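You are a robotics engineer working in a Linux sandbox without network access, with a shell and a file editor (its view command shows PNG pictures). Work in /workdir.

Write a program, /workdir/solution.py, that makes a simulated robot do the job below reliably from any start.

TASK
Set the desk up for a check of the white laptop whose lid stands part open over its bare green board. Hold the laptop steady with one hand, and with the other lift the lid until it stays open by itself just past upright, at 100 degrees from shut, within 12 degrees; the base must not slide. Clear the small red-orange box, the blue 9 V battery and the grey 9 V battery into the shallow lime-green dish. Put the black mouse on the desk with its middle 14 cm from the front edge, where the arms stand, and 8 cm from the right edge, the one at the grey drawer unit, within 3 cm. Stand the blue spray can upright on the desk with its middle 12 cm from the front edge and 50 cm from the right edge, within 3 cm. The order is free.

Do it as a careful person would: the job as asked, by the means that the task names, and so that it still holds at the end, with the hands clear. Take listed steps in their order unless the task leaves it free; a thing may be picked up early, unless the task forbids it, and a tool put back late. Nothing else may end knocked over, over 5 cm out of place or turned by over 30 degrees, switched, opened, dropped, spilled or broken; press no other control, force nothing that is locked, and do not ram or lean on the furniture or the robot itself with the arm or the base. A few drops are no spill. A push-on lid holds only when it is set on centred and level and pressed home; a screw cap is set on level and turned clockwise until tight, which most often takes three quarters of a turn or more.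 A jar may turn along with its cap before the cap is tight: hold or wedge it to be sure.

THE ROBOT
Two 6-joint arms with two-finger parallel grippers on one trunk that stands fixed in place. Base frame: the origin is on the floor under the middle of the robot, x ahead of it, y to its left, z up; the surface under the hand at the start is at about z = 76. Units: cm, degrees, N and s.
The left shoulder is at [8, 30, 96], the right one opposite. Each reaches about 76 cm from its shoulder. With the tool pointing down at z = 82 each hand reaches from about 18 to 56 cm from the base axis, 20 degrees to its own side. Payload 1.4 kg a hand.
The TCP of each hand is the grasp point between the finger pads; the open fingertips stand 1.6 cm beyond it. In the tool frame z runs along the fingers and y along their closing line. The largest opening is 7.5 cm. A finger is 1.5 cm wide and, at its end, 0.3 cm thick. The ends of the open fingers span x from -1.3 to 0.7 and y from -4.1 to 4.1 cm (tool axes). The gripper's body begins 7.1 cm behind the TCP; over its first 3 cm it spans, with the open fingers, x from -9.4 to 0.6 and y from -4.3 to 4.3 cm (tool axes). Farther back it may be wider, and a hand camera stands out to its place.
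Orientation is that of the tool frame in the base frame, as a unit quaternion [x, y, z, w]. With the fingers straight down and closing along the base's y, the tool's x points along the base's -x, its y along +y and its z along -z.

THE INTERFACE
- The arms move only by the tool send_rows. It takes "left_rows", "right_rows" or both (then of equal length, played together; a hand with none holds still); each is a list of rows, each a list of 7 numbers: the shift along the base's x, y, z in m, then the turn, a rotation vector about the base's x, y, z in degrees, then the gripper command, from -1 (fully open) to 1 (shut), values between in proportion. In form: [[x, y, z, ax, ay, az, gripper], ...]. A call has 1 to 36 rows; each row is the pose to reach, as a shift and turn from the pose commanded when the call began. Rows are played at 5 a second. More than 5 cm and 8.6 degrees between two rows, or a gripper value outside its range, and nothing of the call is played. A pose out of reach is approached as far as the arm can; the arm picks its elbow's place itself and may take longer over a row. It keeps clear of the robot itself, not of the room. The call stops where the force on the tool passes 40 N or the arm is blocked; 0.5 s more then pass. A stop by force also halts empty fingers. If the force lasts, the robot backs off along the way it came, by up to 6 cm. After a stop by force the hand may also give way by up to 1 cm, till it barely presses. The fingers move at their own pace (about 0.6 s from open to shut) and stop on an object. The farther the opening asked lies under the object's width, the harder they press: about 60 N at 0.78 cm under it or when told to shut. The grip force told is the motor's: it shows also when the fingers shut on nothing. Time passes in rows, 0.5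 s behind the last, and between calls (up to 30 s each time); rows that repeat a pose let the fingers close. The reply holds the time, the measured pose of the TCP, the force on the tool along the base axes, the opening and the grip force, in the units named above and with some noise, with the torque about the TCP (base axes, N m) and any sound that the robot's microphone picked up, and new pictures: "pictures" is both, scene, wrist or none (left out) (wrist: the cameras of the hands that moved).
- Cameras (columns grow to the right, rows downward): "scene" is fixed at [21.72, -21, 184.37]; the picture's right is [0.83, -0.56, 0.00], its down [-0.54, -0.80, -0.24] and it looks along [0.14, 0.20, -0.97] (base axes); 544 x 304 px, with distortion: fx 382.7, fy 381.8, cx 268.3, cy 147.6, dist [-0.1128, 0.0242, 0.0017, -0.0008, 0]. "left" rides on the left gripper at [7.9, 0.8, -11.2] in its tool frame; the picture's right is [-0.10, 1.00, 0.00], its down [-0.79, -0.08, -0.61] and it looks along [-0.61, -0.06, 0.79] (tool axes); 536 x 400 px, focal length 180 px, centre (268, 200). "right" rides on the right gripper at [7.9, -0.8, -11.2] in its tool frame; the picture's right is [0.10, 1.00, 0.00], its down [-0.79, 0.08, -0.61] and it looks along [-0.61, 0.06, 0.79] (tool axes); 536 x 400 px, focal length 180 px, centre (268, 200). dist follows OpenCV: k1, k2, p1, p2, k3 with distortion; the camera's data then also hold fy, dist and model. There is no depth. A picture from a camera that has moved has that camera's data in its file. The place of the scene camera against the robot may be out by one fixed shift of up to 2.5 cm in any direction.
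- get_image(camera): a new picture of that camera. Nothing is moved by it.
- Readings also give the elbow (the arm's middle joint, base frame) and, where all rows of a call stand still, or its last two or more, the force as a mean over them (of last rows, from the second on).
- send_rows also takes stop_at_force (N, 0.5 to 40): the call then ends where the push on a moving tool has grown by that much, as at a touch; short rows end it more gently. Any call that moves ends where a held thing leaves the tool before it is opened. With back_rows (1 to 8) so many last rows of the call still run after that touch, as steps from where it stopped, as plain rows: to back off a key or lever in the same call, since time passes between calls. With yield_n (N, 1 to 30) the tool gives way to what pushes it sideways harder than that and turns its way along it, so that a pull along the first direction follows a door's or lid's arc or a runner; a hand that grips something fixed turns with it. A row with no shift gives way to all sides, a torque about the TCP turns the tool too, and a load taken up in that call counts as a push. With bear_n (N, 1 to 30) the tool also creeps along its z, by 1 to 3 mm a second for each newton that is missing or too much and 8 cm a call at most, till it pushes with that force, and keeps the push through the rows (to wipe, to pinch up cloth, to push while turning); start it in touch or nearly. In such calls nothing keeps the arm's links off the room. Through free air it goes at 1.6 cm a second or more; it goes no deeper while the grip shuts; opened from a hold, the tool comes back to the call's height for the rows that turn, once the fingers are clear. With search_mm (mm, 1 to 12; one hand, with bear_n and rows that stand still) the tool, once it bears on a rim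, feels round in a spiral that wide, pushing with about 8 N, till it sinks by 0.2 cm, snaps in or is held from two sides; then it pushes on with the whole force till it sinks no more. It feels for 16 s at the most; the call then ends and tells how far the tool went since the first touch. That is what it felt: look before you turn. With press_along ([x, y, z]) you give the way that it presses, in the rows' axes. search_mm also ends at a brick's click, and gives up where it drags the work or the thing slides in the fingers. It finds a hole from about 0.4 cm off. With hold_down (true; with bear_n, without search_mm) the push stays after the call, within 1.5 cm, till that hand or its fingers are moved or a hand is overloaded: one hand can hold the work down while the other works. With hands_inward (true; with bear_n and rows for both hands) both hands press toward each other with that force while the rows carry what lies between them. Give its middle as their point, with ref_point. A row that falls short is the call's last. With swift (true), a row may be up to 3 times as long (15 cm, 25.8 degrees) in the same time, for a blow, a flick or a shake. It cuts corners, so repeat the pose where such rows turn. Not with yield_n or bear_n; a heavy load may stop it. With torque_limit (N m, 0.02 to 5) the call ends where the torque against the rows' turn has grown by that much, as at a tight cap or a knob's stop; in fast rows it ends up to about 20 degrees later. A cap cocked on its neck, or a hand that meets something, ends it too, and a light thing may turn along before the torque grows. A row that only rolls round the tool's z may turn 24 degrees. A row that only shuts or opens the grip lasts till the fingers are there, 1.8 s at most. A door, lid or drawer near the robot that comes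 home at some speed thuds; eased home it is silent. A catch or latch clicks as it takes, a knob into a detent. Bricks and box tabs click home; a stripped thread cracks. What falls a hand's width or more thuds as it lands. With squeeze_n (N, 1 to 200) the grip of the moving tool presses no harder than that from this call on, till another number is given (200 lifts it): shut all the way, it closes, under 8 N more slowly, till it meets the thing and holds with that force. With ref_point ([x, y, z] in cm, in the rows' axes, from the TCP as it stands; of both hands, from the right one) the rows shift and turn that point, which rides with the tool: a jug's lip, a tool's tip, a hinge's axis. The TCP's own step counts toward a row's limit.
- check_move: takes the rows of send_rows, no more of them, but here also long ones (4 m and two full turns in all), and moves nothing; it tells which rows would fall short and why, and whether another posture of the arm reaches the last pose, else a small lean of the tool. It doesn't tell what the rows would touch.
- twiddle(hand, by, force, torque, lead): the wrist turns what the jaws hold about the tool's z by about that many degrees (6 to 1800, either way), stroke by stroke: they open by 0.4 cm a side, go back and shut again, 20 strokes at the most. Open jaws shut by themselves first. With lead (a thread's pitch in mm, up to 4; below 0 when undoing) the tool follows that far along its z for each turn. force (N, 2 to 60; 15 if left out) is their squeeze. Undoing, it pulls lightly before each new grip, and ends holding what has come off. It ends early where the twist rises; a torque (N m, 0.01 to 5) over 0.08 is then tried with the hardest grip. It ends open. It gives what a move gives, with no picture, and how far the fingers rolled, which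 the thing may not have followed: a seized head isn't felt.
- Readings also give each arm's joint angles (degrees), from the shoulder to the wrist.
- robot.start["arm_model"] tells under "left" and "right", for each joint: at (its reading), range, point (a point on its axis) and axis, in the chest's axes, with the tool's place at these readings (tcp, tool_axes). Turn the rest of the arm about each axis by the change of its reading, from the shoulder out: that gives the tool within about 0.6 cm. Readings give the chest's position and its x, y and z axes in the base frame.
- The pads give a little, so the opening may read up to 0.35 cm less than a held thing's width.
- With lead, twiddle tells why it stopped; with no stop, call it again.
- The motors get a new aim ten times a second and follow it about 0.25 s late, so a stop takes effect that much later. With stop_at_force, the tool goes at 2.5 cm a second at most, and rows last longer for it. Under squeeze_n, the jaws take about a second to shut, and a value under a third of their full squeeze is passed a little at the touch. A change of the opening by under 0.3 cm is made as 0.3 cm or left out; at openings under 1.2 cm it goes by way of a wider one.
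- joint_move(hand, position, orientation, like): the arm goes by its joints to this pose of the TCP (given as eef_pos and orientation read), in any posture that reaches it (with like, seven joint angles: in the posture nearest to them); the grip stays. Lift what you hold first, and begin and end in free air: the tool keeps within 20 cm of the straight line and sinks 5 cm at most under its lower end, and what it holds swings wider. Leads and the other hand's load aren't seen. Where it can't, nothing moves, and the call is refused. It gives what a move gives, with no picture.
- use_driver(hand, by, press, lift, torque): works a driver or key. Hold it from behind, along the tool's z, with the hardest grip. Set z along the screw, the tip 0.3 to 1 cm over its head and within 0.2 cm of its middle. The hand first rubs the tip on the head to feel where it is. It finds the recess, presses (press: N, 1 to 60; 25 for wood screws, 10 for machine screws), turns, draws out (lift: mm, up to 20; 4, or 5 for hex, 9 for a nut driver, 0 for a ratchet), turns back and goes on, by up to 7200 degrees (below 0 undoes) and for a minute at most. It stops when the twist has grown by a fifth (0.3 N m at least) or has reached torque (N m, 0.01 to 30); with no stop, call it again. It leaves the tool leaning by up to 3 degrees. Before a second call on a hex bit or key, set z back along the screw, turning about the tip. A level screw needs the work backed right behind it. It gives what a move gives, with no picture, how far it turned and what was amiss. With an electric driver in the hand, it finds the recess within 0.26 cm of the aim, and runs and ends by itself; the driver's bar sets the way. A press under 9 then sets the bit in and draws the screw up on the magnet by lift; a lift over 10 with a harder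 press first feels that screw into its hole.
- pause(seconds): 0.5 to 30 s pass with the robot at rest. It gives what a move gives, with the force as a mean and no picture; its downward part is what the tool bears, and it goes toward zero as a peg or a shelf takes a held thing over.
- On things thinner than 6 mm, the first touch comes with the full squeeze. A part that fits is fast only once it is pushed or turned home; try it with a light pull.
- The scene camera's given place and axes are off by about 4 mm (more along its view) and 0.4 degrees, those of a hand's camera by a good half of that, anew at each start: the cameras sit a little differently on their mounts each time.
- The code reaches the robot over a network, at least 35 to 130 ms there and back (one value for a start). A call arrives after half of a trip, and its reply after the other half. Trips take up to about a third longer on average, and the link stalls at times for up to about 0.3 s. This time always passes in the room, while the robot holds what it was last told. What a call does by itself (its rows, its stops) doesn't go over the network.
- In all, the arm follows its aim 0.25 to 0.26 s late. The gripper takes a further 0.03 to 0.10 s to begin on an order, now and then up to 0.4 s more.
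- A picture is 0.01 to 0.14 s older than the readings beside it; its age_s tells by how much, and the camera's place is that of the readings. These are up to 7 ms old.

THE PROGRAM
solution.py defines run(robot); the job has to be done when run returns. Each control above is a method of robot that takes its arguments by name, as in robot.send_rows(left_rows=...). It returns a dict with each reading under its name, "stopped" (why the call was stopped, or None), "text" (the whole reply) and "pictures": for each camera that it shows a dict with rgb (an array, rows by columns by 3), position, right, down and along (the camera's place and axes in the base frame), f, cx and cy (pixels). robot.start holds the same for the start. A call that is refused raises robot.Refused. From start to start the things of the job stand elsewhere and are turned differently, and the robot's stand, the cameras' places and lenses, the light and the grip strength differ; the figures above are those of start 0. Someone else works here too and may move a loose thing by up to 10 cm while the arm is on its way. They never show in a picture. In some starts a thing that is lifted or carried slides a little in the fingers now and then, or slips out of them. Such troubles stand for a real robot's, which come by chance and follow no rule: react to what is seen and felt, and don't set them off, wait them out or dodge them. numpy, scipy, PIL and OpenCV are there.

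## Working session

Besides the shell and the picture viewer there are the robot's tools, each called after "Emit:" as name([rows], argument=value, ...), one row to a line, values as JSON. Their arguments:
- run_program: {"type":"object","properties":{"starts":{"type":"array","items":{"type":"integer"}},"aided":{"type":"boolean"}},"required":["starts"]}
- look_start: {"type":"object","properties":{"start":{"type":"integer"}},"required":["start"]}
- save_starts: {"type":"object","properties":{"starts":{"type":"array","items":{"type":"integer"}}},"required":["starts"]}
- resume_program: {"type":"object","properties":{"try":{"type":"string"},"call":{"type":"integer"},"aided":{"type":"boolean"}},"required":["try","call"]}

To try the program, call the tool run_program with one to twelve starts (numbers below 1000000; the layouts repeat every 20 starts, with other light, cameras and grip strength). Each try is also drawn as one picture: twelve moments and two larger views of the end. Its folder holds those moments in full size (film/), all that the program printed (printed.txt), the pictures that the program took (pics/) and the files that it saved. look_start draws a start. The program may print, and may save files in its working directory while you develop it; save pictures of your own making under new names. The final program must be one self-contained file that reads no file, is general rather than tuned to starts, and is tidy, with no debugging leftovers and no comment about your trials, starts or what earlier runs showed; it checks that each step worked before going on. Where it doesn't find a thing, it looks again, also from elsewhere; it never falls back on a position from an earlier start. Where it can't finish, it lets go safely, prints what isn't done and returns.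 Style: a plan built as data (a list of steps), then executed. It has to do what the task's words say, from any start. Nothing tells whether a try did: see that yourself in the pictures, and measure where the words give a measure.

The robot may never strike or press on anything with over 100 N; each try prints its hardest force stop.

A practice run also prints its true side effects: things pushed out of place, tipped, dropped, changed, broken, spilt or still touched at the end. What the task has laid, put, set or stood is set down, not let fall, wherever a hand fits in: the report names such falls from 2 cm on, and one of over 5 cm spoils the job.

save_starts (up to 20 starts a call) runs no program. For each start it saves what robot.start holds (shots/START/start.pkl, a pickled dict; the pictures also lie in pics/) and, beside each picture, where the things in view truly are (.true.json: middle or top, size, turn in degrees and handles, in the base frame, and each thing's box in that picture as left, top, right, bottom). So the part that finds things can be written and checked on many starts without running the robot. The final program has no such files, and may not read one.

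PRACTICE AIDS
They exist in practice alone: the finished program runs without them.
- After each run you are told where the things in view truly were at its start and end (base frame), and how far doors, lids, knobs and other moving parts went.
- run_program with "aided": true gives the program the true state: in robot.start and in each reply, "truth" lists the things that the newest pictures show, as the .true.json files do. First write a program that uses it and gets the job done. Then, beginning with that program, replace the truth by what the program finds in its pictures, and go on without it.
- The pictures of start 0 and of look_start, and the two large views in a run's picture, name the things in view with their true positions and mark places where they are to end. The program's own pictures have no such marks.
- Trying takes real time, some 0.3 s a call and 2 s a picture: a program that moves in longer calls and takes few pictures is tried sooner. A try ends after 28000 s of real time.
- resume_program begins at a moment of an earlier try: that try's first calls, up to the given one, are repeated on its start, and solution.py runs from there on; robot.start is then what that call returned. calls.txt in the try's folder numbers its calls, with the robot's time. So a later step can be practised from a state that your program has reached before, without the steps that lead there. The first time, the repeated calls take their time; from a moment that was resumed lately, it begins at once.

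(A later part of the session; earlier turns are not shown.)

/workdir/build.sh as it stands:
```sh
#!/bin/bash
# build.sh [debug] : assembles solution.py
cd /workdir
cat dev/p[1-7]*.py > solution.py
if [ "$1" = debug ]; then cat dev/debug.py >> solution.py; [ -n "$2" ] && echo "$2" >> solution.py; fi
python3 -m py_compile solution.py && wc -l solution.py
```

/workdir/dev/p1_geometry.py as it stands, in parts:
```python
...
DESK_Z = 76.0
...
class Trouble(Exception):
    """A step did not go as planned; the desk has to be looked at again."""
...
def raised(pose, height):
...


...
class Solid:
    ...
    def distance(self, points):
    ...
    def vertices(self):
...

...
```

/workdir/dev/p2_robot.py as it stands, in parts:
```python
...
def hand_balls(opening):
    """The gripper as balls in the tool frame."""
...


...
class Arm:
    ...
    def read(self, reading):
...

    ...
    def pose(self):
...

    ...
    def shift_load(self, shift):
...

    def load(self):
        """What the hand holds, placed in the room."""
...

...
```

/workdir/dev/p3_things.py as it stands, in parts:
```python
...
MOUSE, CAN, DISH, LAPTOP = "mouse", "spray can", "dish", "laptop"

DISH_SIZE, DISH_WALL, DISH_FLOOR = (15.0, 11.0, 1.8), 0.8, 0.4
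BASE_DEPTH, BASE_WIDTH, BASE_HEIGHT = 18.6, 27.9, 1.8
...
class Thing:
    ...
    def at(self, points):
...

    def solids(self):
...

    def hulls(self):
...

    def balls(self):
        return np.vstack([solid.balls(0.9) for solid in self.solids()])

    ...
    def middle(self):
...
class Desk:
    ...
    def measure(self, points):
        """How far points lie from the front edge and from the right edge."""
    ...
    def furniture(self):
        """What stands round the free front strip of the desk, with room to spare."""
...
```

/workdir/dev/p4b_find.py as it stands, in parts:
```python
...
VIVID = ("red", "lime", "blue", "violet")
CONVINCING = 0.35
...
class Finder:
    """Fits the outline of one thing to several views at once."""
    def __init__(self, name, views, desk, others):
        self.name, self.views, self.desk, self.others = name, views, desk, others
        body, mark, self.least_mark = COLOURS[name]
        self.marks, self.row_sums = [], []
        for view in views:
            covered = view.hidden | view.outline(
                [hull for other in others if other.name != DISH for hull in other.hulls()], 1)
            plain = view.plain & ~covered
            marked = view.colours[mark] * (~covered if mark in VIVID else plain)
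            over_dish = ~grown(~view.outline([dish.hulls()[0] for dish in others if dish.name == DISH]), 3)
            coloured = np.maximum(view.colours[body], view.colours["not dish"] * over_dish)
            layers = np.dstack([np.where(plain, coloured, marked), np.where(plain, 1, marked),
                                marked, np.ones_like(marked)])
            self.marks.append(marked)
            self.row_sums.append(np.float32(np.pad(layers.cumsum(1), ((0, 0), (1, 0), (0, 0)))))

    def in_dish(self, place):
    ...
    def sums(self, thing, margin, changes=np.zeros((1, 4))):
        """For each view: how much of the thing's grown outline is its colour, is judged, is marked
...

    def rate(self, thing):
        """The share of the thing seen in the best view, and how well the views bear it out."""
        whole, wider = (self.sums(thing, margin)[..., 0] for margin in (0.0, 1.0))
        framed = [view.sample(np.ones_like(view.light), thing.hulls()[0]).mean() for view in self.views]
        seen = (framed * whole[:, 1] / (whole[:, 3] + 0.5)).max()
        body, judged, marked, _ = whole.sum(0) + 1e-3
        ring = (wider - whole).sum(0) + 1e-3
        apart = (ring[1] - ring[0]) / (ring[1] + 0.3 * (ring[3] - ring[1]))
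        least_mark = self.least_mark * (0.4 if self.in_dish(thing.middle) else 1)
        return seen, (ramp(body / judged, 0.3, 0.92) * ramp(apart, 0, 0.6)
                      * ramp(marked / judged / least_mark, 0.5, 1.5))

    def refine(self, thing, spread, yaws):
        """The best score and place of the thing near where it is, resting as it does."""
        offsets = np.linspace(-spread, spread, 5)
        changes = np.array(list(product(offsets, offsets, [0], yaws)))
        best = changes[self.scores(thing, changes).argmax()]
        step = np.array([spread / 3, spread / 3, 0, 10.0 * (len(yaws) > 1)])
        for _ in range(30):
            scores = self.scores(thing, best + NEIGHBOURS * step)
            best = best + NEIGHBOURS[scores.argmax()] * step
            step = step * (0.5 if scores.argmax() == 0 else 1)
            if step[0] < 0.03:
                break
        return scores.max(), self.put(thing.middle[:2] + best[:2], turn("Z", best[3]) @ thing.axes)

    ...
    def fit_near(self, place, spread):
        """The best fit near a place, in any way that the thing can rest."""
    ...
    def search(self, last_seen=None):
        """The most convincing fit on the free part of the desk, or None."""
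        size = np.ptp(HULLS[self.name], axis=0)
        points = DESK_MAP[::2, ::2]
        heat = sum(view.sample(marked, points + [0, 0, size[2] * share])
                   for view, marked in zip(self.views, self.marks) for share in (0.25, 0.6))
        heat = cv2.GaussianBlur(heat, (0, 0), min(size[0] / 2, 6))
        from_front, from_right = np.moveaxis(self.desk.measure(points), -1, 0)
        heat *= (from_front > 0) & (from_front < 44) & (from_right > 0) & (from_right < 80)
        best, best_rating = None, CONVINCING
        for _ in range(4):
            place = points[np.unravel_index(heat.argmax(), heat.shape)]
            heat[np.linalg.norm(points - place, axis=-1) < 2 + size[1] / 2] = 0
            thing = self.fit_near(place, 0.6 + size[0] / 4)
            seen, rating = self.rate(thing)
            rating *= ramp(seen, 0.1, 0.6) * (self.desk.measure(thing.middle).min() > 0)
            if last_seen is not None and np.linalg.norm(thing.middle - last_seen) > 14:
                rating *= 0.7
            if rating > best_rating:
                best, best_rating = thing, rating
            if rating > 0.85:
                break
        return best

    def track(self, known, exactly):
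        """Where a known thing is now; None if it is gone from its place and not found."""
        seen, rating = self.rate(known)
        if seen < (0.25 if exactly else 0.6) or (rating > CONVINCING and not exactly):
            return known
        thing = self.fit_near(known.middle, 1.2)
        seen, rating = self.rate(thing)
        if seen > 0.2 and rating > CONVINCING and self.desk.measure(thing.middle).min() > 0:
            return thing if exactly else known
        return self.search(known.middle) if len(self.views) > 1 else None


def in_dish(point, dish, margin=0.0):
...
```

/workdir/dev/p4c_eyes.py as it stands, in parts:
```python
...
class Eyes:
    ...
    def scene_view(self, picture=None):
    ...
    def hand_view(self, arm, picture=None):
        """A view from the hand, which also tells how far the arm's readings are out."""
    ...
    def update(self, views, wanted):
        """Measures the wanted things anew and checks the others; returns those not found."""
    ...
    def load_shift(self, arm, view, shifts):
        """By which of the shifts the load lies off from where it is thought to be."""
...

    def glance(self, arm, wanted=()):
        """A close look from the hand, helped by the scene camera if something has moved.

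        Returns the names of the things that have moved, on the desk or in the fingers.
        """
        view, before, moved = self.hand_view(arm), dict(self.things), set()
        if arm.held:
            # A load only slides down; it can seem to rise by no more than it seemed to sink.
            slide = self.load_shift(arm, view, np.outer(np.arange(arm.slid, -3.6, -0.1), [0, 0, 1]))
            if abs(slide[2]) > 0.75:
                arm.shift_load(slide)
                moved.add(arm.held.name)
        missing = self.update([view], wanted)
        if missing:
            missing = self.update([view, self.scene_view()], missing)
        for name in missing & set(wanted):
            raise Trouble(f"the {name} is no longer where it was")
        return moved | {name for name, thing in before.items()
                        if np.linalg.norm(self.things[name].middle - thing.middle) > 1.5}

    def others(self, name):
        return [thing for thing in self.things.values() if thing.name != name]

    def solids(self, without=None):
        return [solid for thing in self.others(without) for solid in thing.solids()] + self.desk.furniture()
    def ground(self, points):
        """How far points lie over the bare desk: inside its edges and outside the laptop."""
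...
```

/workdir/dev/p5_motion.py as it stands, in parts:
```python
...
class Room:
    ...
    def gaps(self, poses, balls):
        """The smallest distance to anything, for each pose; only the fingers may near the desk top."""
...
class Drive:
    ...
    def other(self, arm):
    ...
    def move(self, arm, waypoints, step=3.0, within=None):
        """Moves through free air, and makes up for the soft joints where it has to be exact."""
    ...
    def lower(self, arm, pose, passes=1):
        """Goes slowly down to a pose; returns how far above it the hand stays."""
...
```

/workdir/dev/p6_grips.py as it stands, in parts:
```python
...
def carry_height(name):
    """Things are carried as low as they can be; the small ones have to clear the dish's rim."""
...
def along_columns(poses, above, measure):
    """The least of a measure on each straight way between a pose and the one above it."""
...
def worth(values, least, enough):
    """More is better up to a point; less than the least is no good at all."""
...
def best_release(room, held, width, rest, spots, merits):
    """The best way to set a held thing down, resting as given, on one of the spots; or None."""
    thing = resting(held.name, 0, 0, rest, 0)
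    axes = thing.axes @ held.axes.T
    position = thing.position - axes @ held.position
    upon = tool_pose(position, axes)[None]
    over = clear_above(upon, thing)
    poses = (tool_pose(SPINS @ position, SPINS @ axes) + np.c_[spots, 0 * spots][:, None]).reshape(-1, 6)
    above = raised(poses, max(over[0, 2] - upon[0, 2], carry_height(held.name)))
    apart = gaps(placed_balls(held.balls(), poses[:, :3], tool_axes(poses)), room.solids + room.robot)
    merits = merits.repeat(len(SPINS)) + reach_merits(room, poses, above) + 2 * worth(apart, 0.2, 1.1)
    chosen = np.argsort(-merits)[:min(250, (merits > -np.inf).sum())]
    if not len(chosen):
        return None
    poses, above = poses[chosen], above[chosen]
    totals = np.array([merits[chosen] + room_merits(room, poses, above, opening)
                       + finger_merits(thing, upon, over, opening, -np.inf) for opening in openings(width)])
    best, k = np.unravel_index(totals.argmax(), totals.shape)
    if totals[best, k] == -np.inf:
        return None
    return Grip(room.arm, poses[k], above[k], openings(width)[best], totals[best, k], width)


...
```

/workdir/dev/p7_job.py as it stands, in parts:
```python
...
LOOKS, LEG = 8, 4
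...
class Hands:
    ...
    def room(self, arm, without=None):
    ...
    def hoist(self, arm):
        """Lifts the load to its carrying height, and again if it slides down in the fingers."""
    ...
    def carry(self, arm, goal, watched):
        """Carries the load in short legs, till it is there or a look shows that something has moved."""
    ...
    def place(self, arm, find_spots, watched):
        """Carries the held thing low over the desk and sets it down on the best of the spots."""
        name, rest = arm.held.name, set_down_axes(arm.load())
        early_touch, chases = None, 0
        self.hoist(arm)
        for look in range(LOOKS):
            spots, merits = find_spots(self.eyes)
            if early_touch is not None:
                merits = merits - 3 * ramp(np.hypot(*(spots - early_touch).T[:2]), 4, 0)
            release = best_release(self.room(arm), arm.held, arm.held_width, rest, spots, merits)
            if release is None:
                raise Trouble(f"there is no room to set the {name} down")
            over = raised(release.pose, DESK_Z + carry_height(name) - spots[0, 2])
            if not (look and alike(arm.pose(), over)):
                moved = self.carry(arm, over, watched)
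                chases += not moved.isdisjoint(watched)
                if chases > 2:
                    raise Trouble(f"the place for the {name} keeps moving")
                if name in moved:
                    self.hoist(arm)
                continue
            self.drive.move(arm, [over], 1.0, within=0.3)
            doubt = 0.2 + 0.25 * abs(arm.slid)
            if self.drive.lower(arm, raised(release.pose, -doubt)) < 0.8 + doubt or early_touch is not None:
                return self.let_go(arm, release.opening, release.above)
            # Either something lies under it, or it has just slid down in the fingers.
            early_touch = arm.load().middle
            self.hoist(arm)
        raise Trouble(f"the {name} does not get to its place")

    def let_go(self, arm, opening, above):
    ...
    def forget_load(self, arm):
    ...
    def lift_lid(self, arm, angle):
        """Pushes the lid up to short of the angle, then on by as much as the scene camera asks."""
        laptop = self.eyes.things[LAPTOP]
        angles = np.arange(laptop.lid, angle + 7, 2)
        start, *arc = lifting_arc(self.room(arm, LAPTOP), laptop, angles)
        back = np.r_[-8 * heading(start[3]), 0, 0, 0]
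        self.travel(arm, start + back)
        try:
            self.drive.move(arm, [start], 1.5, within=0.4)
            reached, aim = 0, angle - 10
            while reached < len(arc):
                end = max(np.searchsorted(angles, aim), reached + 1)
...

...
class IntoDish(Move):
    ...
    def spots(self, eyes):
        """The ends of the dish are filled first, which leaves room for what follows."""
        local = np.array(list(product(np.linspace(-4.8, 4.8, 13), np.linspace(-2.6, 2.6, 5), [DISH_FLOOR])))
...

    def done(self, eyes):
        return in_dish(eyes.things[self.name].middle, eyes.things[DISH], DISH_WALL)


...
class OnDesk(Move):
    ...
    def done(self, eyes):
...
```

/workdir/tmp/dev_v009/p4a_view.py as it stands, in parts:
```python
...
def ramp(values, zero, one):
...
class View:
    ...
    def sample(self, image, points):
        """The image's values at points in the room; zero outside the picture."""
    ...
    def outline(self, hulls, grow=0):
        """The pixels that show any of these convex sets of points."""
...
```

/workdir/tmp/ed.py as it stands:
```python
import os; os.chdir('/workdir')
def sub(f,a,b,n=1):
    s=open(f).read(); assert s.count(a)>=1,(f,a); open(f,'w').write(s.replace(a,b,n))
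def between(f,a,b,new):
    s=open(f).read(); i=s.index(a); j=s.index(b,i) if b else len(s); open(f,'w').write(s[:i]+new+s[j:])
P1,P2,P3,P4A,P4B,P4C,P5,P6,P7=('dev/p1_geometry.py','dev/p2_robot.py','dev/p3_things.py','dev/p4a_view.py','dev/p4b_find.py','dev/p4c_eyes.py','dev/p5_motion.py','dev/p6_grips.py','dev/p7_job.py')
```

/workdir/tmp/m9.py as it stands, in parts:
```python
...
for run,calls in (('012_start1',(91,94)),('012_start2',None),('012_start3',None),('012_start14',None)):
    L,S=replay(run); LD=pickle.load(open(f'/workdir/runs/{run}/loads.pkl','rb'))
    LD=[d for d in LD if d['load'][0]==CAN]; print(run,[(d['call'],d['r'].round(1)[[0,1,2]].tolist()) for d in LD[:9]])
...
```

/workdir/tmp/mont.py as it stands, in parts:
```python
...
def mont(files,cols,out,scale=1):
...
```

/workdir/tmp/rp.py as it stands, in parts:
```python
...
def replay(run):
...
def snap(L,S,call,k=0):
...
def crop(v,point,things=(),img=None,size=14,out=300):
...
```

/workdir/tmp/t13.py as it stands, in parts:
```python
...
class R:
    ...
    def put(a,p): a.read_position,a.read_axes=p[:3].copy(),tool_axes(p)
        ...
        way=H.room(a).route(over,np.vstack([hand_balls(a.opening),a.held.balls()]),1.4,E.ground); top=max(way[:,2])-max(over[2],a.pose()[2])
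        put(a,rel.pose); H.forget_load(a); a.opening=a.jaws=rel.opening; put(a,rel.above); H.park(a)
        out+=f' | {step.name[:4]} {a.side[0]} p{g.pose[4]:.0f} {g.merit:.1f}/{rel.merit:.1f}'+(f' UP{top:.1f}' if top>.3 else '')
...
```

View /workdir/tmp/a.png

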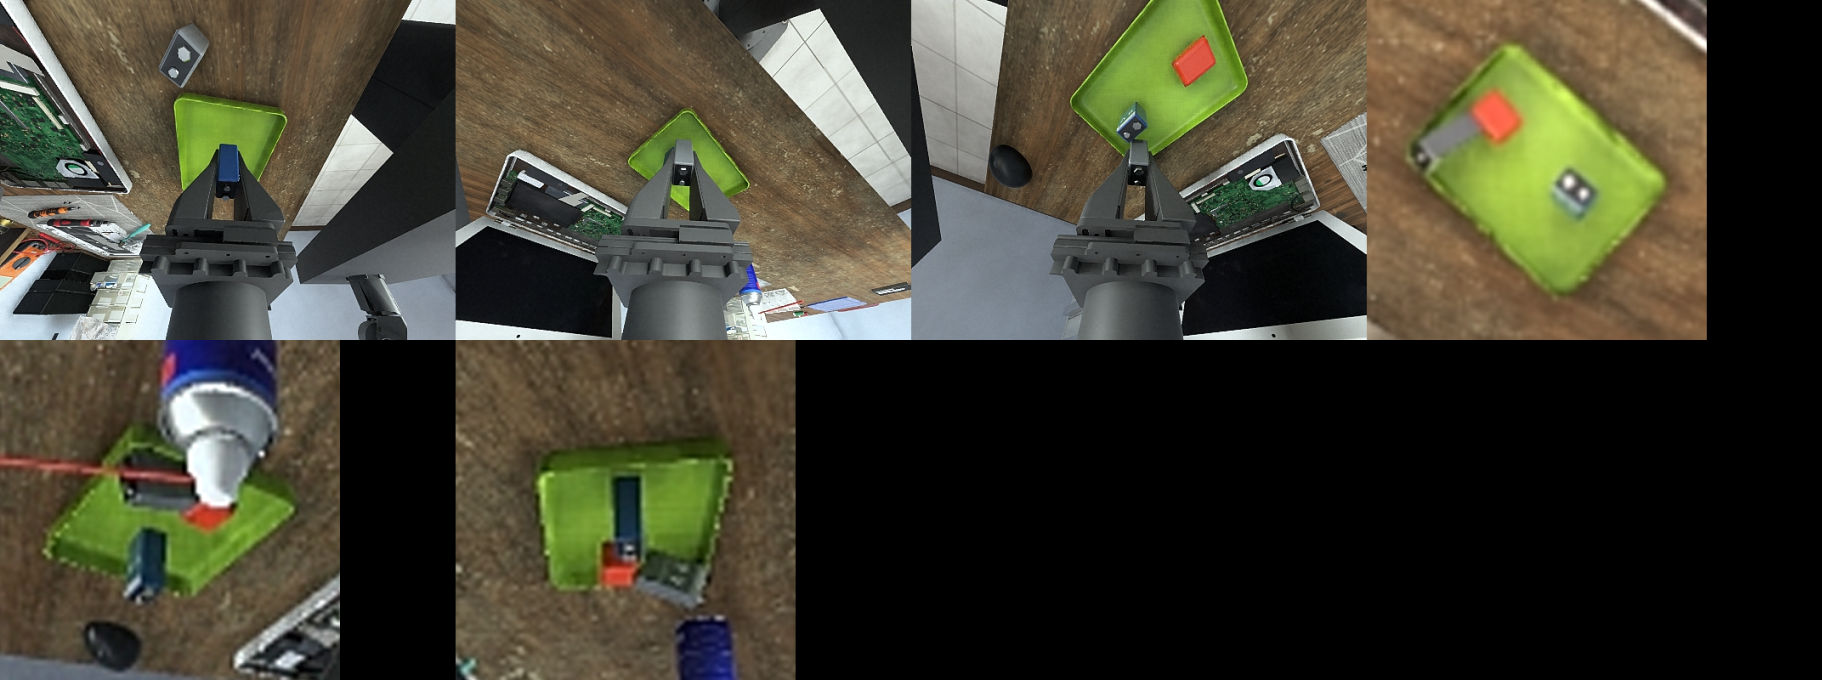

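```bash
cd /workdir/tmp; cp -r ../dev dev_v018; cat > e3.py <<'EOF'
from ed import *
sub(P4B,'''            plain = view.plain & ~covered
''','''            plain = ~covered if body in VIVID else view.plain & ~covered
''')
between(P4B,'    def rate(self','    def refine(','''    def rate(self, thing):
        """The share of the thing seen in the best view, and how well its shape and its mark show."""
        whole, wider = (self.sums(thing, margin)[..., 0] for margin in (0.0, 1.0))
        framed = [view.sample(np.ones_like(view.light), thing.hulls()[0]).mean() for view in self.views]
        borne_out, seen = framed * whole.T[:2] / (whole[:, 3] + 0.5)
        body, judged, marked, _ = whole.sum(0) + 1e-3
        ring = (wider - whole).sum(0) + 1e-3
        apart = (ring[1] - ring[0]) / (ring[1] + 0.3 * (ring[3] - ring[1]))
        shape = ramp(body / judged, 0.3, 0.92) * ramp(apart, 0, 0.6) * ramp(max(seen - borne_out), 0.8, 0.55)
        least_mark = self.least_mark * (0.4 if self.in_dish(thing.middle) else 1)
        return seen.max(), shape, ramp(marked / judged / least_mark, 0.5, 1.5)

    def plausibility(self, thing):
        """Things stand on the desk, and seldom among the clutter at its back."""
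        foot = np.r_[thing.middle[:2], DESK_Z + 0.5]
        cluttered = any(zone.distance(foot) < 0 for zone in self.desk.furniture())
        return (self.desk.measure(foot).min() > 0) * (0.5 if cluttered else 1)

''')
sub(P4B,'''            seen, rating = self.rate(thing)
            rating *= ramp(seen, 0.1, 0.6) * (self.desk.measure(thing.middle).min() > 0)
''','''            seen, shape, mark = self.rate(thing)
            rating = shape * mark * ramp(seen, 0.1, 0.6) * self.plausibility(thing)
''')
between(P4B,'        seen, rating = self.rate(known)','        return self.search(known','''        seen, shape, _ = self.rate(known)
        if seen < (0.25 if exactly else 0.6) or (shape > CONVINCING and not exactly):
            return known
        thing = self.fit_near(known.middle, 1.2)
        seen, shape, mark = self.rate(thing)
        # The mark does not show from every side; a thing that is still in its place needs none.
        if np.linalg.norm((thing.middle - known.middle)[:2]) > 1.5:
            shape *= mark * self.plausibility(thing)
        if seen > 0.2 and shape > CONVINCING:
            return thing if exactly else known
''')
between(P4C,'    def glance(','    def others(','''    def glance(self, arm, wanted=()):
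        """A close look from the hand; the scene camera has to confirm that something has moved.

        Returns the names of the things that have moved, on the desk or in the fingers.
        """
        view, before, slid = self.hand_view(arm), dict(self.things), set()
        if arm.held:
            # A load only slides down; it can seem to rise by no more than it seemed to sink.
            slide = self.load_shift(arm, view, np.outer(np.arange(arm.slid, -3.6, -0.1), [0, 0, 1]))
            if abs(slide[2]) > 0.75:
                arm.shift_load(slide)
                slid.add(arm.held.name)
        doubtful = self.update([view], wanted) | self.moved_since(before)
        if doubtful or arm.held:
            self.things = dict(before)
        if doubtful:
            for name in self.update([view, self.scene_view()], doubtful) & set(wanted):
                raise Trouble(f"the {name} is no longer where it was")
        return slid | self.moved_since(before)

    def moved_since(self, before):
        return {name for name, thing in before.items() if thing.away_from(self.things[name]) > 1.2}

''')
sub(P3,'''    def balls(self):
        return np.vstack([solid.balls(0.9)''','''    def away_from(self, other):
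        return np.linalg.norm(self.hulls()[0][:, None] - other.hulls()[0], axis=-1).min(1).max()

    def balls(self):
        return np.vstack([solid.balls(0.9)''')
sub(P3,"(15.0, 11.0, 1.8), 0.8, 0.4","(15.0, 11.0, 1.8), 1.0, 0.4")
sub(P6,"2 * worth(apart, 0.2, 1.1)","3 * worth(apart, 0.3, 1.3)")
between(P7,'        early_touch, chases = None, 0','        raise Trouble(f"the {name} does not get to its place")','''        touches, chases = [], 0
        self.hoist(arm)
        for _ in range(LOOKS):
            spots, merits = find_spots(self.eyes)
            merits = merits + 2 * worth(self.eyes.ground(spots), 1.5, 3.5)
            for place, _ in touches:
                merits = merits - 3 * ramp(np.hypot(*(spots - place).T[:2]), 4, 0)
            release = best_release(self.room(arm), arm.held, arm.held_width, rest, spots, merits)
            if release is None:
                raise Trouble(f"there is no room to set the {name} down")
            over = raised(release.pose, DESK_Z + carry_height(name) - spots[0, 2])
            moved = self.carry(arm, over, watched)
            chases += not moved.isdisjoint(watched)
            if chases > 2:
                raise Trouble(f"the place for the {name} keeps moving")
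            if not moved:
                self.drive.move(arm, [over], 1.0, within=0.3)
                doubt = 0.2 + 0.25 * abs(arm.slid)
                early = self.drive.lower(arm, raised(release.pose, -doubt)) - doubt
                # A load that lands early by as much in two places has slid down in the fingers.
                if early < 0.8 or any(abs(early - height) < 0.5 for _, height in touches):
                    return self.let_go(arm, release.opening, release.above)
                touches.append((arm.load().middle, early))
            self.hoist(arm)
''')
between(P7,'        """The ends of the dish are filled first','    def done(self, eyes):\n        return in_dish','''        """The spots far from what is in the dish, or else from its middle, leave the most room."""
        dish = eyes.things[DISH]
        spots = dish.at(list(product(np.linspace(-4.5, 4.5, 13), np.linspace(-2.4, 2.4, 5), [DISH_FLOOR])))
        taken = [thing.middle for thing in eyes.others(self.name)
                 if thing is not dish and in_dish(thing.middle, dish)] or [dish.middle]
        return spots, 0.6 * np.linalg.norm((spots[:, None] - taken)[..., :2], axis=-1).min(1)

''')
sub('/workdir/tmp/rp.py',"","")
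EOF
python3 e3.py; cd ..; ./build.sh debug; cd tmp; python3 m15.py; python3 m16.py; sed -i 's|out+=f. \| {step.name\[:4\]} {a.side\[0\]} p{g.pose\[4\]:.0f} {g.merit:.1f}/{rel.merit:.1f}.|out+=f" \| {step.name[:4]} {a.side[0]} p{g.pose[4]:.0f} {g.merit:.1f}/{rel.merit:.1f}"+(str(((E.things[step.name].middle-E.things[DISH].middle)@E.things[DISH].axes)[:2].round(1)) if step.watched else "")|' t13.py; grep -n "out+=" t13.py | head -3
```

```text
1838 solution.py
19 mid [27.97 -7.03 76.  ] yaw 7 up True rate [0.34 1.   1.  ] body 0.99 apart 0.99 mark 0.99 | known mid [27.77 -6.73 76.  ] yaw 6 up True rate [0.34 1.   1.  ] body 0.97 apart 0.95 mark 0.97
   true mid [27.8 -6.7 76. ] yaw 6 up True rate [0.34 1.   1.  ] body 0.96 apart 0.96 mark 0.96
87 mid [27.87 -6.48 76.  ] yaw 6 up True rate [0.73 1.   1.  ] body 0.96 apart 0.94 mark 0.96 | known mid [27.82 -6.53 76.  ] yaw 6 up True rate [0.73 1.   1.  ] body 0.95 apart 0.95 mark 0.95
   true mid [27.8 -6.7 76. ] yaw 6 up True rate [0.74 1.   1.  ] body 0.93 apart 0.95 mark 0.93
89 mid [25.82 -4.88 76.  ] yaw -84 up True rate [0.71 0.91 1.  ] body 0.86 apart 0.93 mark 0.86 | known mid [27.77 -6.53 76.  ] yaw 6 up True rate [0.69 0.82 1.  ] body 0.81 apart 0.93 mark 0.81
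   true mid [27.8 -6.7 76. ] yaw 6 up True rate [0.7  0.79 1.  ] body 0.79 apart 0.94 mark 0.79
91 mid [25.72 -4.88 76.  ] yaw -84 up True rate [0.73 0.79 1.  ] body 0.79 apart 0.96 mark 0.79 | known mid [25.72 -6.83 76.  ] yaw 7 up True rate [0.75 0.53 0.76] body 0.63 apart 0.96 mark 0.63
   true mid [27.8 -6.7 76. ] yaw 6 up True rate [0.68 0.81 1.  ] body 0.80 apart 0.96 mark 0.80
93 mid [25.72 -5.23 76.  ] yaw -85 up True rate [0.56 0.56 0.8 ] body 0.65 apart 0.84 mark 0.65 | known mid [24.47 -6.98 76.  ] yaw 6 up True rate [0.68 0.17 0.31] body 0.41 apart 0.85 mark 0.41
   true mid [27.8 -6.7 76. ] yaw 6 up True rate [0.52 0.76 1.  ] body 0.77 apart 0.92 mark 0.77
95 mid [25.87 -5.03 76.  ] yaw -85 up True rate [0.44 0.4  0.6 ] body 0.55 apart 0.82 mark 0.55 | known mid [23.32 -7.28 76.  ] yaw 9 up True rate [0.63 0.   0.03] body 0.26 apart 0.72 mark 0.26
   true mid [27.8 -6.7 76. ] yaw 6 up True rate [0.46 0.51 0.74] body 0.62 apart 0.91 mark 0.62
141 spray can mid [49.75 22.96 80.5 ] yaw 0 up True rate [1. 1. 0.] body 0.97 apart 0.74 mark 0.00 
   | known mid [49.5  23.11 80.5 ] yaw 93 up True rate [1. 1. 0.] body 0.96 apart 0.75 mark 0.00
142 spray can mid [49.7  23.01 80.5 ] yaw 0 up True rate [1. 1. 0.] body 0.97 apart 0.70 mark 0.00 
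   | known mid [49.5  23.11 80.5 ] yaw 93 up True rate [1. 1. 0.] body 0.96 apart 0.70 mark 0.00
142 blue battery mid [24.04 -7.04 78.8 ] yaw 20 up True rate [0.93 0.56 0.  ] body 0.86 apart 0.37 mark 0.02 
   | known mid [24.34 -7.04 78.8 ] yaw 15 up True rate [0.96 0.54 0.  ] body 0.84 apart 0.38 mark 0.02
181 grey battery mid [18.86 -9.05 76.9 ] yaw -4 up False rate [0.   0.84 1.  ] body 1.00 apart 0.50 mark 1.00 
   | known mid [19.61 -9.2  78.8 ] yaw -95 up True rate [0.45 0.   0.  ] body 0.00 apart 0.56 mark 0.00
184 blue battery mid [24.19 -6.99 78.8 ] yaw 12 up True rate [0.95 0.9  0.  ] body 0.86 apart 0.82 mark 0.02 
   | known mid [24.39 -6.99 78.8 ] yaw 20 up True rate [0.97 0.84 0.  ] body 0.82 apart 0.84 mark 0.02
33:        out+=f" | {step.name[:4]} {a.side[0]} p{g.pose[4]:.0f} {g.merit:.1f}/{rel.merit:.1f}"+(str(((E.things[step.name].middle-E.things[DISH].middle)@E.things[DISH].axes)[:2].round(1)) if step.watched else "")+(f' UP{top:.1f}' if top>.3 else '')
35:        out+=f' | TROUBLE {step.name[:4]} {str(e)[9:24]}'
```

```bash
cd /workdir/tmp; cat > m18.py <<'EOF'
from rp import *
import glob
bad=[]; N=0
for run in sys.argv[1:]:
    L,S=replay(run); LO=pickle.load(open(glob.glob(f'/workdir/runs/{run}/loads.pkl')[0],'rb')); LO={x['call']:x for x in LO}; dish=None; out=''
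    for i,s in enumerate(S):
        if len(s['views'])==3 and i+1<len(S): dish=Thing(DISH,*S[i+1]['things'][DISH])
        if len(s['views'])==1 and s['wanted']==[DISH] and s['call'] in LO:
            V,desk,T,w=snap(L,S,s['call']); v=V[0]; load=Thing(*LO[s['call']]['load'])
            v.hidden|=v.outline([x.vertices() for x in load.solids()],4)
            f=Finder(DISH,V,desk,[t for t in T.values() if t.name!=DISH]); t=f.track(dish,True); N+=1
            d=dish.away_from(t) if t else 9
            out+=f' {d:.1f}' if t is not dish else ' -'
            if d>1.2: bad.append(np.hstack([crop(v,dish.middle,[t] if t else [],size=26,out=220),crop(v,dish.middle,[dish],img=np.maximum(v.colours['lime'],.4*v.hidden),size=26,out=220)]))
    print(run,out); del L,S
print(N,len(bad))
if bad: mont(bad[:16],4,'a.png')
EOF
python3 m18.py 018_start9 018_start20 018_start2 018_start6 018_start8 018_start10 018_start11 018_start12 017_start3 017_start4 017_start5 017_start7
```

```text
018_start9  - 0.6 0.4 0.4 0.4 0.2 0.4 0.5 0.2 0.2 0.1 0.4 0.3 0.4 0.2 0.2 0.2 0.3 0.2 1.3 - - - - 0.4
018_start20  0.5 0.3 0.8 0.5 0.3 0.3 0.6 0.4 0.6 0.7 0.3 0.4 - 0.5 0.6 0.6 0.4 0.5
018_start2  - 0.3 0.4 0.4 0.3 0.5 0.4 0.5 0.5 0.4 0.3 0.2 0.3 0.0 0.3 0.2 0.2 0.4 0.1 0.0 0.0
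018_start6  - 0.3 0.6 0.6 0.5 0.3 0.2 0.0 0.3 - - 0.7 0.3 0.2
018_start8  0.2 0.5 0.3 0.1 0.1 0.5 0.4 0.4 0.6 0.5 0.2 0.3 0.4 0.3 0.3
018_start10  0.2 0.4 0.4 0.2 0.2 0.4 0.3 0.4 0.7 - 0.5 0.4 0.4 0.4 0.6 0.6 0.2 0.2 0.1 0.1
018_start11  0.4 0.6 - - 1.4 0.4 0.1 0.1 0.1 0.4 0.3 0.3 0.2 0.2 0.3 0.3 0.0 0.2 0.2 0.2 0.2 0.2 0.2 0.2 0.2 0.3 0.2 0.2 0.3 0.2 0.2 0.2 0.2 0.2 0.2 0.2
018_start12  0.3 0.2 0.3 0.9 - 0.3 0.5 0.2 0.3 0.3 0.6 - 0.7 0.7 0.3 0.3 0.6 0.3 0.3
017_start3  0.4 0.4 0.8 0.2 0.6 1.3 1.1 - 0.5 0.5 0.3 0.4 0.5 0.5 0.4 0.3 0.2 0.4 0.3 0.2 0.3 0.2 0.3 0.2 0.3 0.6 0.4 0.4 0.4 0.2
017_start4  0.1 0.2 0.2 0.2 0.1 0.2 0.2 0.1 0.3 - 0.3 0.1 0.3 0.4 0.2
017_start5  0.1 0.2 0.1 0.1 - - 0.8 0.5 0.8 0.9 1.0 0.7 0.5 0.4 0.3 0.1 0.1 0.1 0.1 0.1 0.1
017_start7  - 0.6 0.4 0.3 0.4 0.3 0.8 0.4 0.5 0.5 0.5 0.5 0.4 0.1 0.4 0.1 0.5 0.4 0.2 0.2 0.5
255 3
```

```bash
cd /workdir/tmp; (timeout 550 python3 t13.py 0 4 9 10 13 15 16 18 5 7 > o1.txt &  timeout 550 python3 t13.py 1 2 3 11 14 6 8 12 17 19 > o2.txt; wait); cat o1.txt o2.txt
```

```text
0: | red- l p-10 5.1/10.8[ 3. -0.] | blue l p0 5.0/12.8[-3.8  0. ] | grey r p10 5.2/10.1[-0.8  0. ] | mous r p-10 4.8/9.6 | spra l p30 4.0/9.6 20s
4: | red- r p10 5.7/10.8[ 3. -0.] | blue l p10 5.3/13.7[-3.7 -0. ] | grey r p10 5.5/8.2[-0.7 -0. ] | mous r p-10 4.7/9.6 | spra l p10 4.1/9.1 20s
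9: | red- l p10 5.4/10.8[ 3.7 -0. ] | blue l p10 5.5/13.0[-2.3  0. ] | grey r p10 5.3/9.0[ 0.7 -0. ] | spra l p-30 4.1/9.6 | mous r p0 4.0/9.6 21s
10: | red- r p10 5.5/11.2[3.8 0. ] | grey r p10 5.5/14.2[-3.7 -0. ] | mous r p10 5.4/9.6 | spra l p10 4.0/9.1 | blue l p10 5.4/11.2[0. 0.] 27s
13: | red- l p10 5.3/11.0[ 3.7 -0. ] | blue l p0 5.6/14.3[-3.7  0. ] | grey r p10 5.7/11.1[-0.  0.] | mous r p-10 5.0/9.6 | spra l p-30 4.1/9.6 21s
15: | grey r p10 5.3/11.9[-3.8 -0. ] | blue r p30 4.2/13.9[ 3.8 -0. ] | spra l p30 4.0/9.6 | red- l p0 5.2/9.6[ 0. -0.] | mous r p40 3.9/9.5 26s
16: | blue l p10 5.5/12.0[-3.7  0. ] | grey r p10 5.2/13.5[ 3.7 -0. ] | mous r p-10 4.7/9.6 | spra l p10 4.0/9.1 | red- l p-20 4.0/7.4[-0.8 -2.4] 21s
18: | red- l p10 5.7/10.8[-2.2  0. ] | blue l p0 5.4/13.0[ 3.7 -0. ] | grey r p0 5.3/6.9[2.3 2.4] | mous r p10 5.4/9.6 | spra l p40 4.1/9.1 21s
5: | red- l p0 5.6/10.9[ 3. -0.] | grey r p0 5.3/12.4[-3.  0.] | mous r p10 5.4/9.6 | spra r p40 4.1/9.1 | blue l p0 5.2/6.6[-0.8  2.4] 24s
7: | red- l p10 5.5/10.9[1.5 1.2] | blue l p10 5.6/12.7[-3.8 -0. ] | grey r p0 5.4/8.6[ 0.8 -2.4] | spra l p30 3.9/9.4 | mous r p0 3.6/9.6 22s
1: | red- l p10 5.6/11.0[-2.3  0. ] | grey r p10 5.6/13.4[3.7 0. ] | mous r p10 5.3/9.6 | spra l p20 4.0/9.2 | blue l p40 3.5/9.5[ 0.7 -2.4] UP1.4 23s
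2: | red- l p10 5.5/11.1[-3.8 -0. ] | blue l p20 5.2/14.0[3.8 0. ] | grey r p10 5.2/11.0[0. 0.] | mous r p10 5.4/9.6 | spra l p-30 4.1/9.6 16s
3: | red- l p0 5.4/11.0[-3.8 -0. ] | blue l p0 5.5/13.1[ 2.2 -0. ] | grey l p0 5.3/8.1[-0.8 -0. ] | spra l p40 4.1/9.1 | mous r p-10 4.1/9.6 23s
11: | red- l p-10 5.2/10.8[3. 0.] | blue l p10 5.6/13.8[-3.8 -0. ] | grey r p0 4.5/10.1[-0.8 -2.4] | mous r p0 5.0/9.6 | spra l p10 4.1/9.1 20s
14: | blue l p40 4.7/11.1[ 2.2 -0. ] | grey r p0 5.2/12.7[-3.7  0. ] | mous r p-10 4.9/9.6 | spra l p10 4.0/9.1 | red- l p0 4.5/7.4[-0.7  0. ] UP1.4 24s
6: | blue l p20 5.1/11.7[-3.8  0. ] | grey r p10 5.6/14.2[3.7 0. ] | mous r p10 5.3/9.6 | red- l p30 4.4/10.0[0. 0.] UP3.0 | spra l p30 4.0/9.6 21s
8: | red- l p10 5.3/10.8[-3. -0.] | blue l p0 5.4/13.8[3.7 0. ] | grey l p10 5.6/8.4[0.8 0. ] | mous r p10 5.4/9.6 | spra l p20 4.0/9.2 19s
12: | red- l p10 5.5/10.9[-3.  0.] | blue l p10 5.3/13.7[ 3.8 -0. ] | mous r p10 5.2/9.5 | grey r p0 5.2/9.1[ 0.8 -0. ] | spra l p10 4.1/9.1 19s
17: | red- r p40 4.8/10.8[ 3.8 -0. ] | blue l p10 5.1/13.1[-3.8  0. ] | grey r p10 5.2/10.8[0. 0.] | mous r p10 5.4/9.6 | spra l p20 4.0/9.2 18s
19: | blue l p0 5.5/11.8[-3.8 -0. ] | grey r p0 5.4/14.2[3.8 0. ] | mous r p-10 4.7/9.6 | spra l p10 4.1/9.1 | red- l p0 5.3/10.4[0. 0.] 22s
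```

```bash
cd /workdir/tmp; python3 - <<'EOF'
s=open('t13.py').read()
s=s.replace("put(a,rel.pose); H.forget_load(a);","put(a,rel.pose); rm=H.room(a); g1=gaps(a.load().balls()[None],rm.solids)[0]; g2=along_columns(rel.pose[None],rel.above[None],lambda p:rm.gaps(p,hand_balls(rel.opening)))[0]; H.forget_load(a);")
s=s.replace('{g.merit:.1f}/{rel.merit:.1f}"','{g.merit:.1f}/{g1:.1f},{g2:.1f},{rel.opening-g.width:.1f}"')
open('t13.py','w').write(s)
EOF
(timeout 280 python3 t13.py 0 4 9 16 18 5 7 > o1.txt &  timeout 280 python3 t13.py 1 3 14 6 8 12 > o2.txt; wait); cat o1.txt o2.txt | sed 's/ | \(mous\|spra\)[^|]*//g; s/| \(mous\|spra\)[^|]*//g'; sed -i 's/return spots, 0.6 \* np.linalg/return spots, 1.2 * np.linalg/' ../dev/p7_job.py; (timeout 280 python3 t13.py 0 4 9 16 18 5 7 > o1.txt &  timeout 280 python3 t13.py 1 3 14 6 8 12 > o2.txt; wait); echo; cat o1.txt o2.txt | sed 's/| \(mous\|spra\)[^|]*//g'
```

```text
0: | red- l p-10 5.1/1.9,1.5,2.2[ 3. -0.] | blue l p0 5.0/1.8,1.1,3.4[-3.8  0. ] | grey r p10 5.2/1.1,1.1,3.4[-0.8  0. ]
4: | red- r p10 5.7/1.8,1.0,3.4[ 3. -0.] | blue l p10 5.3/1.4,1.4,3.4[-3.7 -0. ] | grey r p10 5.5/0.3,1.4,3.4[-0.7 -0. ]
9: | red- l p10 5.4/1.4,1.4,2.2[ 3.7 -0. ] | blue l p10 5.5/3.1,1.3,3.4[-2.3  0. ] | grey r p10 5.3/0.7,1.0,3.4[ 0.7 -0. ]
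16: | blue l p10 5.5/1.4,1.4,3.4[-3.7  0. ] | grey r p10 5.2/1.8,1.1,3.4[ 3.7 -0. ]| red- l p-20 4.0/0.7,0.4,2.2[-0.8 -2.4] 18s
18: | red- l p10 5.7/2.6,1.2,3.4[-2.2  0. ] | blue l p0 5.4/1.4,1.4,3.4[ 3.7 -0. ] | grey r p0 5.3/0.5,0.8,2.2[2.3 2.4]
5: | red- l p0 5.6/1.8,1.0,3.4[ 3. -0.] | grey r p0 5.3/2.2,0.9,3.4[-3.  0.]| blue l p0 5.2/0.6,0.4,2.2[-0.8  2.4] 28s
7: | red- l p10 5.5/1.7,1.5,3.4[1.5 1.2] | blue l p10 5.6/1.4,1.4,3.4[-3.8 -0. ] | grey r p0 5.4/0.7,0.8,3.4[ 0.8 -2.4]
1: | red- l p10 5.6/2.6,1.3,3.4[-2.3  0. ] | grey r p10 5.6/1.4,1.4,3.4[3.7 0. ]| blue l p40 3.5/1.1,0.5,3.4[ 0.7 -2.4] UP1.4 21s
3: | red- l p0 5.4/1.4,1.4,2.2[-3.8 -0. ] | blue l p0 5.5/2.9,1.4,3.4[ 2.2 -0. ] | grey l p0 5.3/0.4,1.1,3.4[-0.8 -0. ]
14: | blue l p40 4.7/3.0,1.4,3.4[ 2.2 -0. ] | grey r p0 5.2/1.8,1.1,3.4[-3.7  0. ]| red- l p0 4.5/0.4,0.7,3.4[-0.7  0. ] UP1.4 22s
6: | blue l p20 5.1/1.4,1.3,3.4[-3.8  0. ] | grey r p10 5.6/1.4,1.4,3.4[3.7 0. ]| red- l p30 4.4/1.0,1.3,2.2[0. 0.] UP3.0
8: | red- l p10 5.3/1.9,1.1,3.4[-3. -0.] | blue l p0 5.4/1.4,1.4,3.4[3.7 0. ] | grey l p10 5.6/0.3,1.4,3.4[0.8 0. ]
12: | red- l p10 5.5/1.8,1.1,3.4[-3.  0.] | blue l p10 5.3/1.4,1.4,3.4[ 3.8 -0. ]| grey r p0 5.2/0.7,1.1,3.4[ 0.8 -0. ]

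0: | red- l p-10 5.1/1.1,1.0,3.4[ 3.8 -0. ] | blue l p0 5.0/1.8,1.1,3.4[-3.8  0. ] | grey r p10 5.2/1.2,1.1,3.4[0. 0.] 
4: | red- r p10 5.7/1.1,1.1,3.4[-3.7 -0. ] | blue l p10 5.3/1.4,1.4,3.4[3.7 0. ] | grey r p10 5.5/0.8,1.4,3.4[0. 0.] 
9: | red- l p10 5.4/1.4,1.4,2.2[ 3.7 -0. ] | blue l p10 5.5/3.1,1.3,3.4[-2.3  0. ] | grey r p10 5.3/0.7,1.0,3.4[ 0.7 -0. ] 
16: | blue l p10 5.5/1.4,1.4,3.4[-3.7  0. ] | grey r p10 5.2/1.0,1.1,3.4[ 4.5 -0. ] | red- l p-20 4.0/0.7,0.4,2.2[ 0.  -2.4] 20s
18: | red- l p10 5.7/1.1,1.1,3.4[ 3.7 -0. ] | blue l p0 5.4/1.4,1.4,3.4[-3.8  0. ] | grey r p0 5.3/1.2,1.0,3.4[0. 0.] 
5: | red- l p0 5.6/1.1,1.1,3.4[3.8 0. ] | grey r p0 5.3/2.2,0.9,3.4[-3.  0.] | blue l p0 5.2/0.4,0.8,3.4[0.8 0. ] 21s
7: | red- l p10 5.5/1.1,1.1,3.4[-3.8 -0. ] | blue r p0 5.4/1.4,1.4,3.4[3.8 0. ] | grey r p0 5.4/0.9,1.4,3.4[0. 0.] 
1: | red- l p10 5.6/1.2,1.1,3.4[3.7 0. ] | grey r p10 5.6/1.4,1.4,3.4[-3.8 -0. ] | blue l p40 4.3/0.9,1.4,3.4[-0. -0.] 21s
3: | red- l p0 5.4/1.4,1.4,2.2[-3.8 -0. ] | blue l p0 5.5/1.4,1.2,3.4[3.8 0. ] | grey r p0 5.5/1.0,1.5,3.4[0. 0.] 
14: | grey l p10 5.6/1.4,1.5,3.4[ 3.7 -0. ] | blue l p40 4.7/1.9,1.3,3.4[-2.3  1.2] | red- l p0 4.5/0.8,0.3,3.4[-0.  -2.4] 24s
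6: | blue l p20 5.1/1.4,1.3,3.4[-3.8  0. ] | grey r p10 5.6/1.4,1.4,3.4[3.7 0. ] | red- l p30 4.4/1.0,1.3,2.2[0. 0.] UP3.0 
8: | red- r p20 5.1/1.4,1.4,2.2[-3.7  0. ] | blue l p0 5.4/1.4,1.4,3.4[3.7 0. ] | grey l p10 5.6/1.1,1.4,3.4[0. 0.] 
12: | red- l p10 5.3/1.4,1.3,2.2[ 3.8 -0. ] | blue l p10 5.3/1.4,1.4,3.4[-3.8 -0. ] | grey r p10 5.5/1.1,1.4,3.4[0. 0.] 
```

```bash
cd /workdir; sed -i 's/np.linspace(-4.5, 4.5, 13)/np.linspace(-4.4, 4.4, 17)/' dev/p7_job.py; sed -i 's/reached, aim = 0, angle - 10/reached, aim = 0, angle - 10/' dev/p7_job.py; ./build.sh debug; rm -rf runs/00[2-9]*/pics runs/01[0-6]*/pics; df -h . | tail -1
```

```text
1838 solution.py
/dev/vda        252G  3.9G   78G   5% /
```

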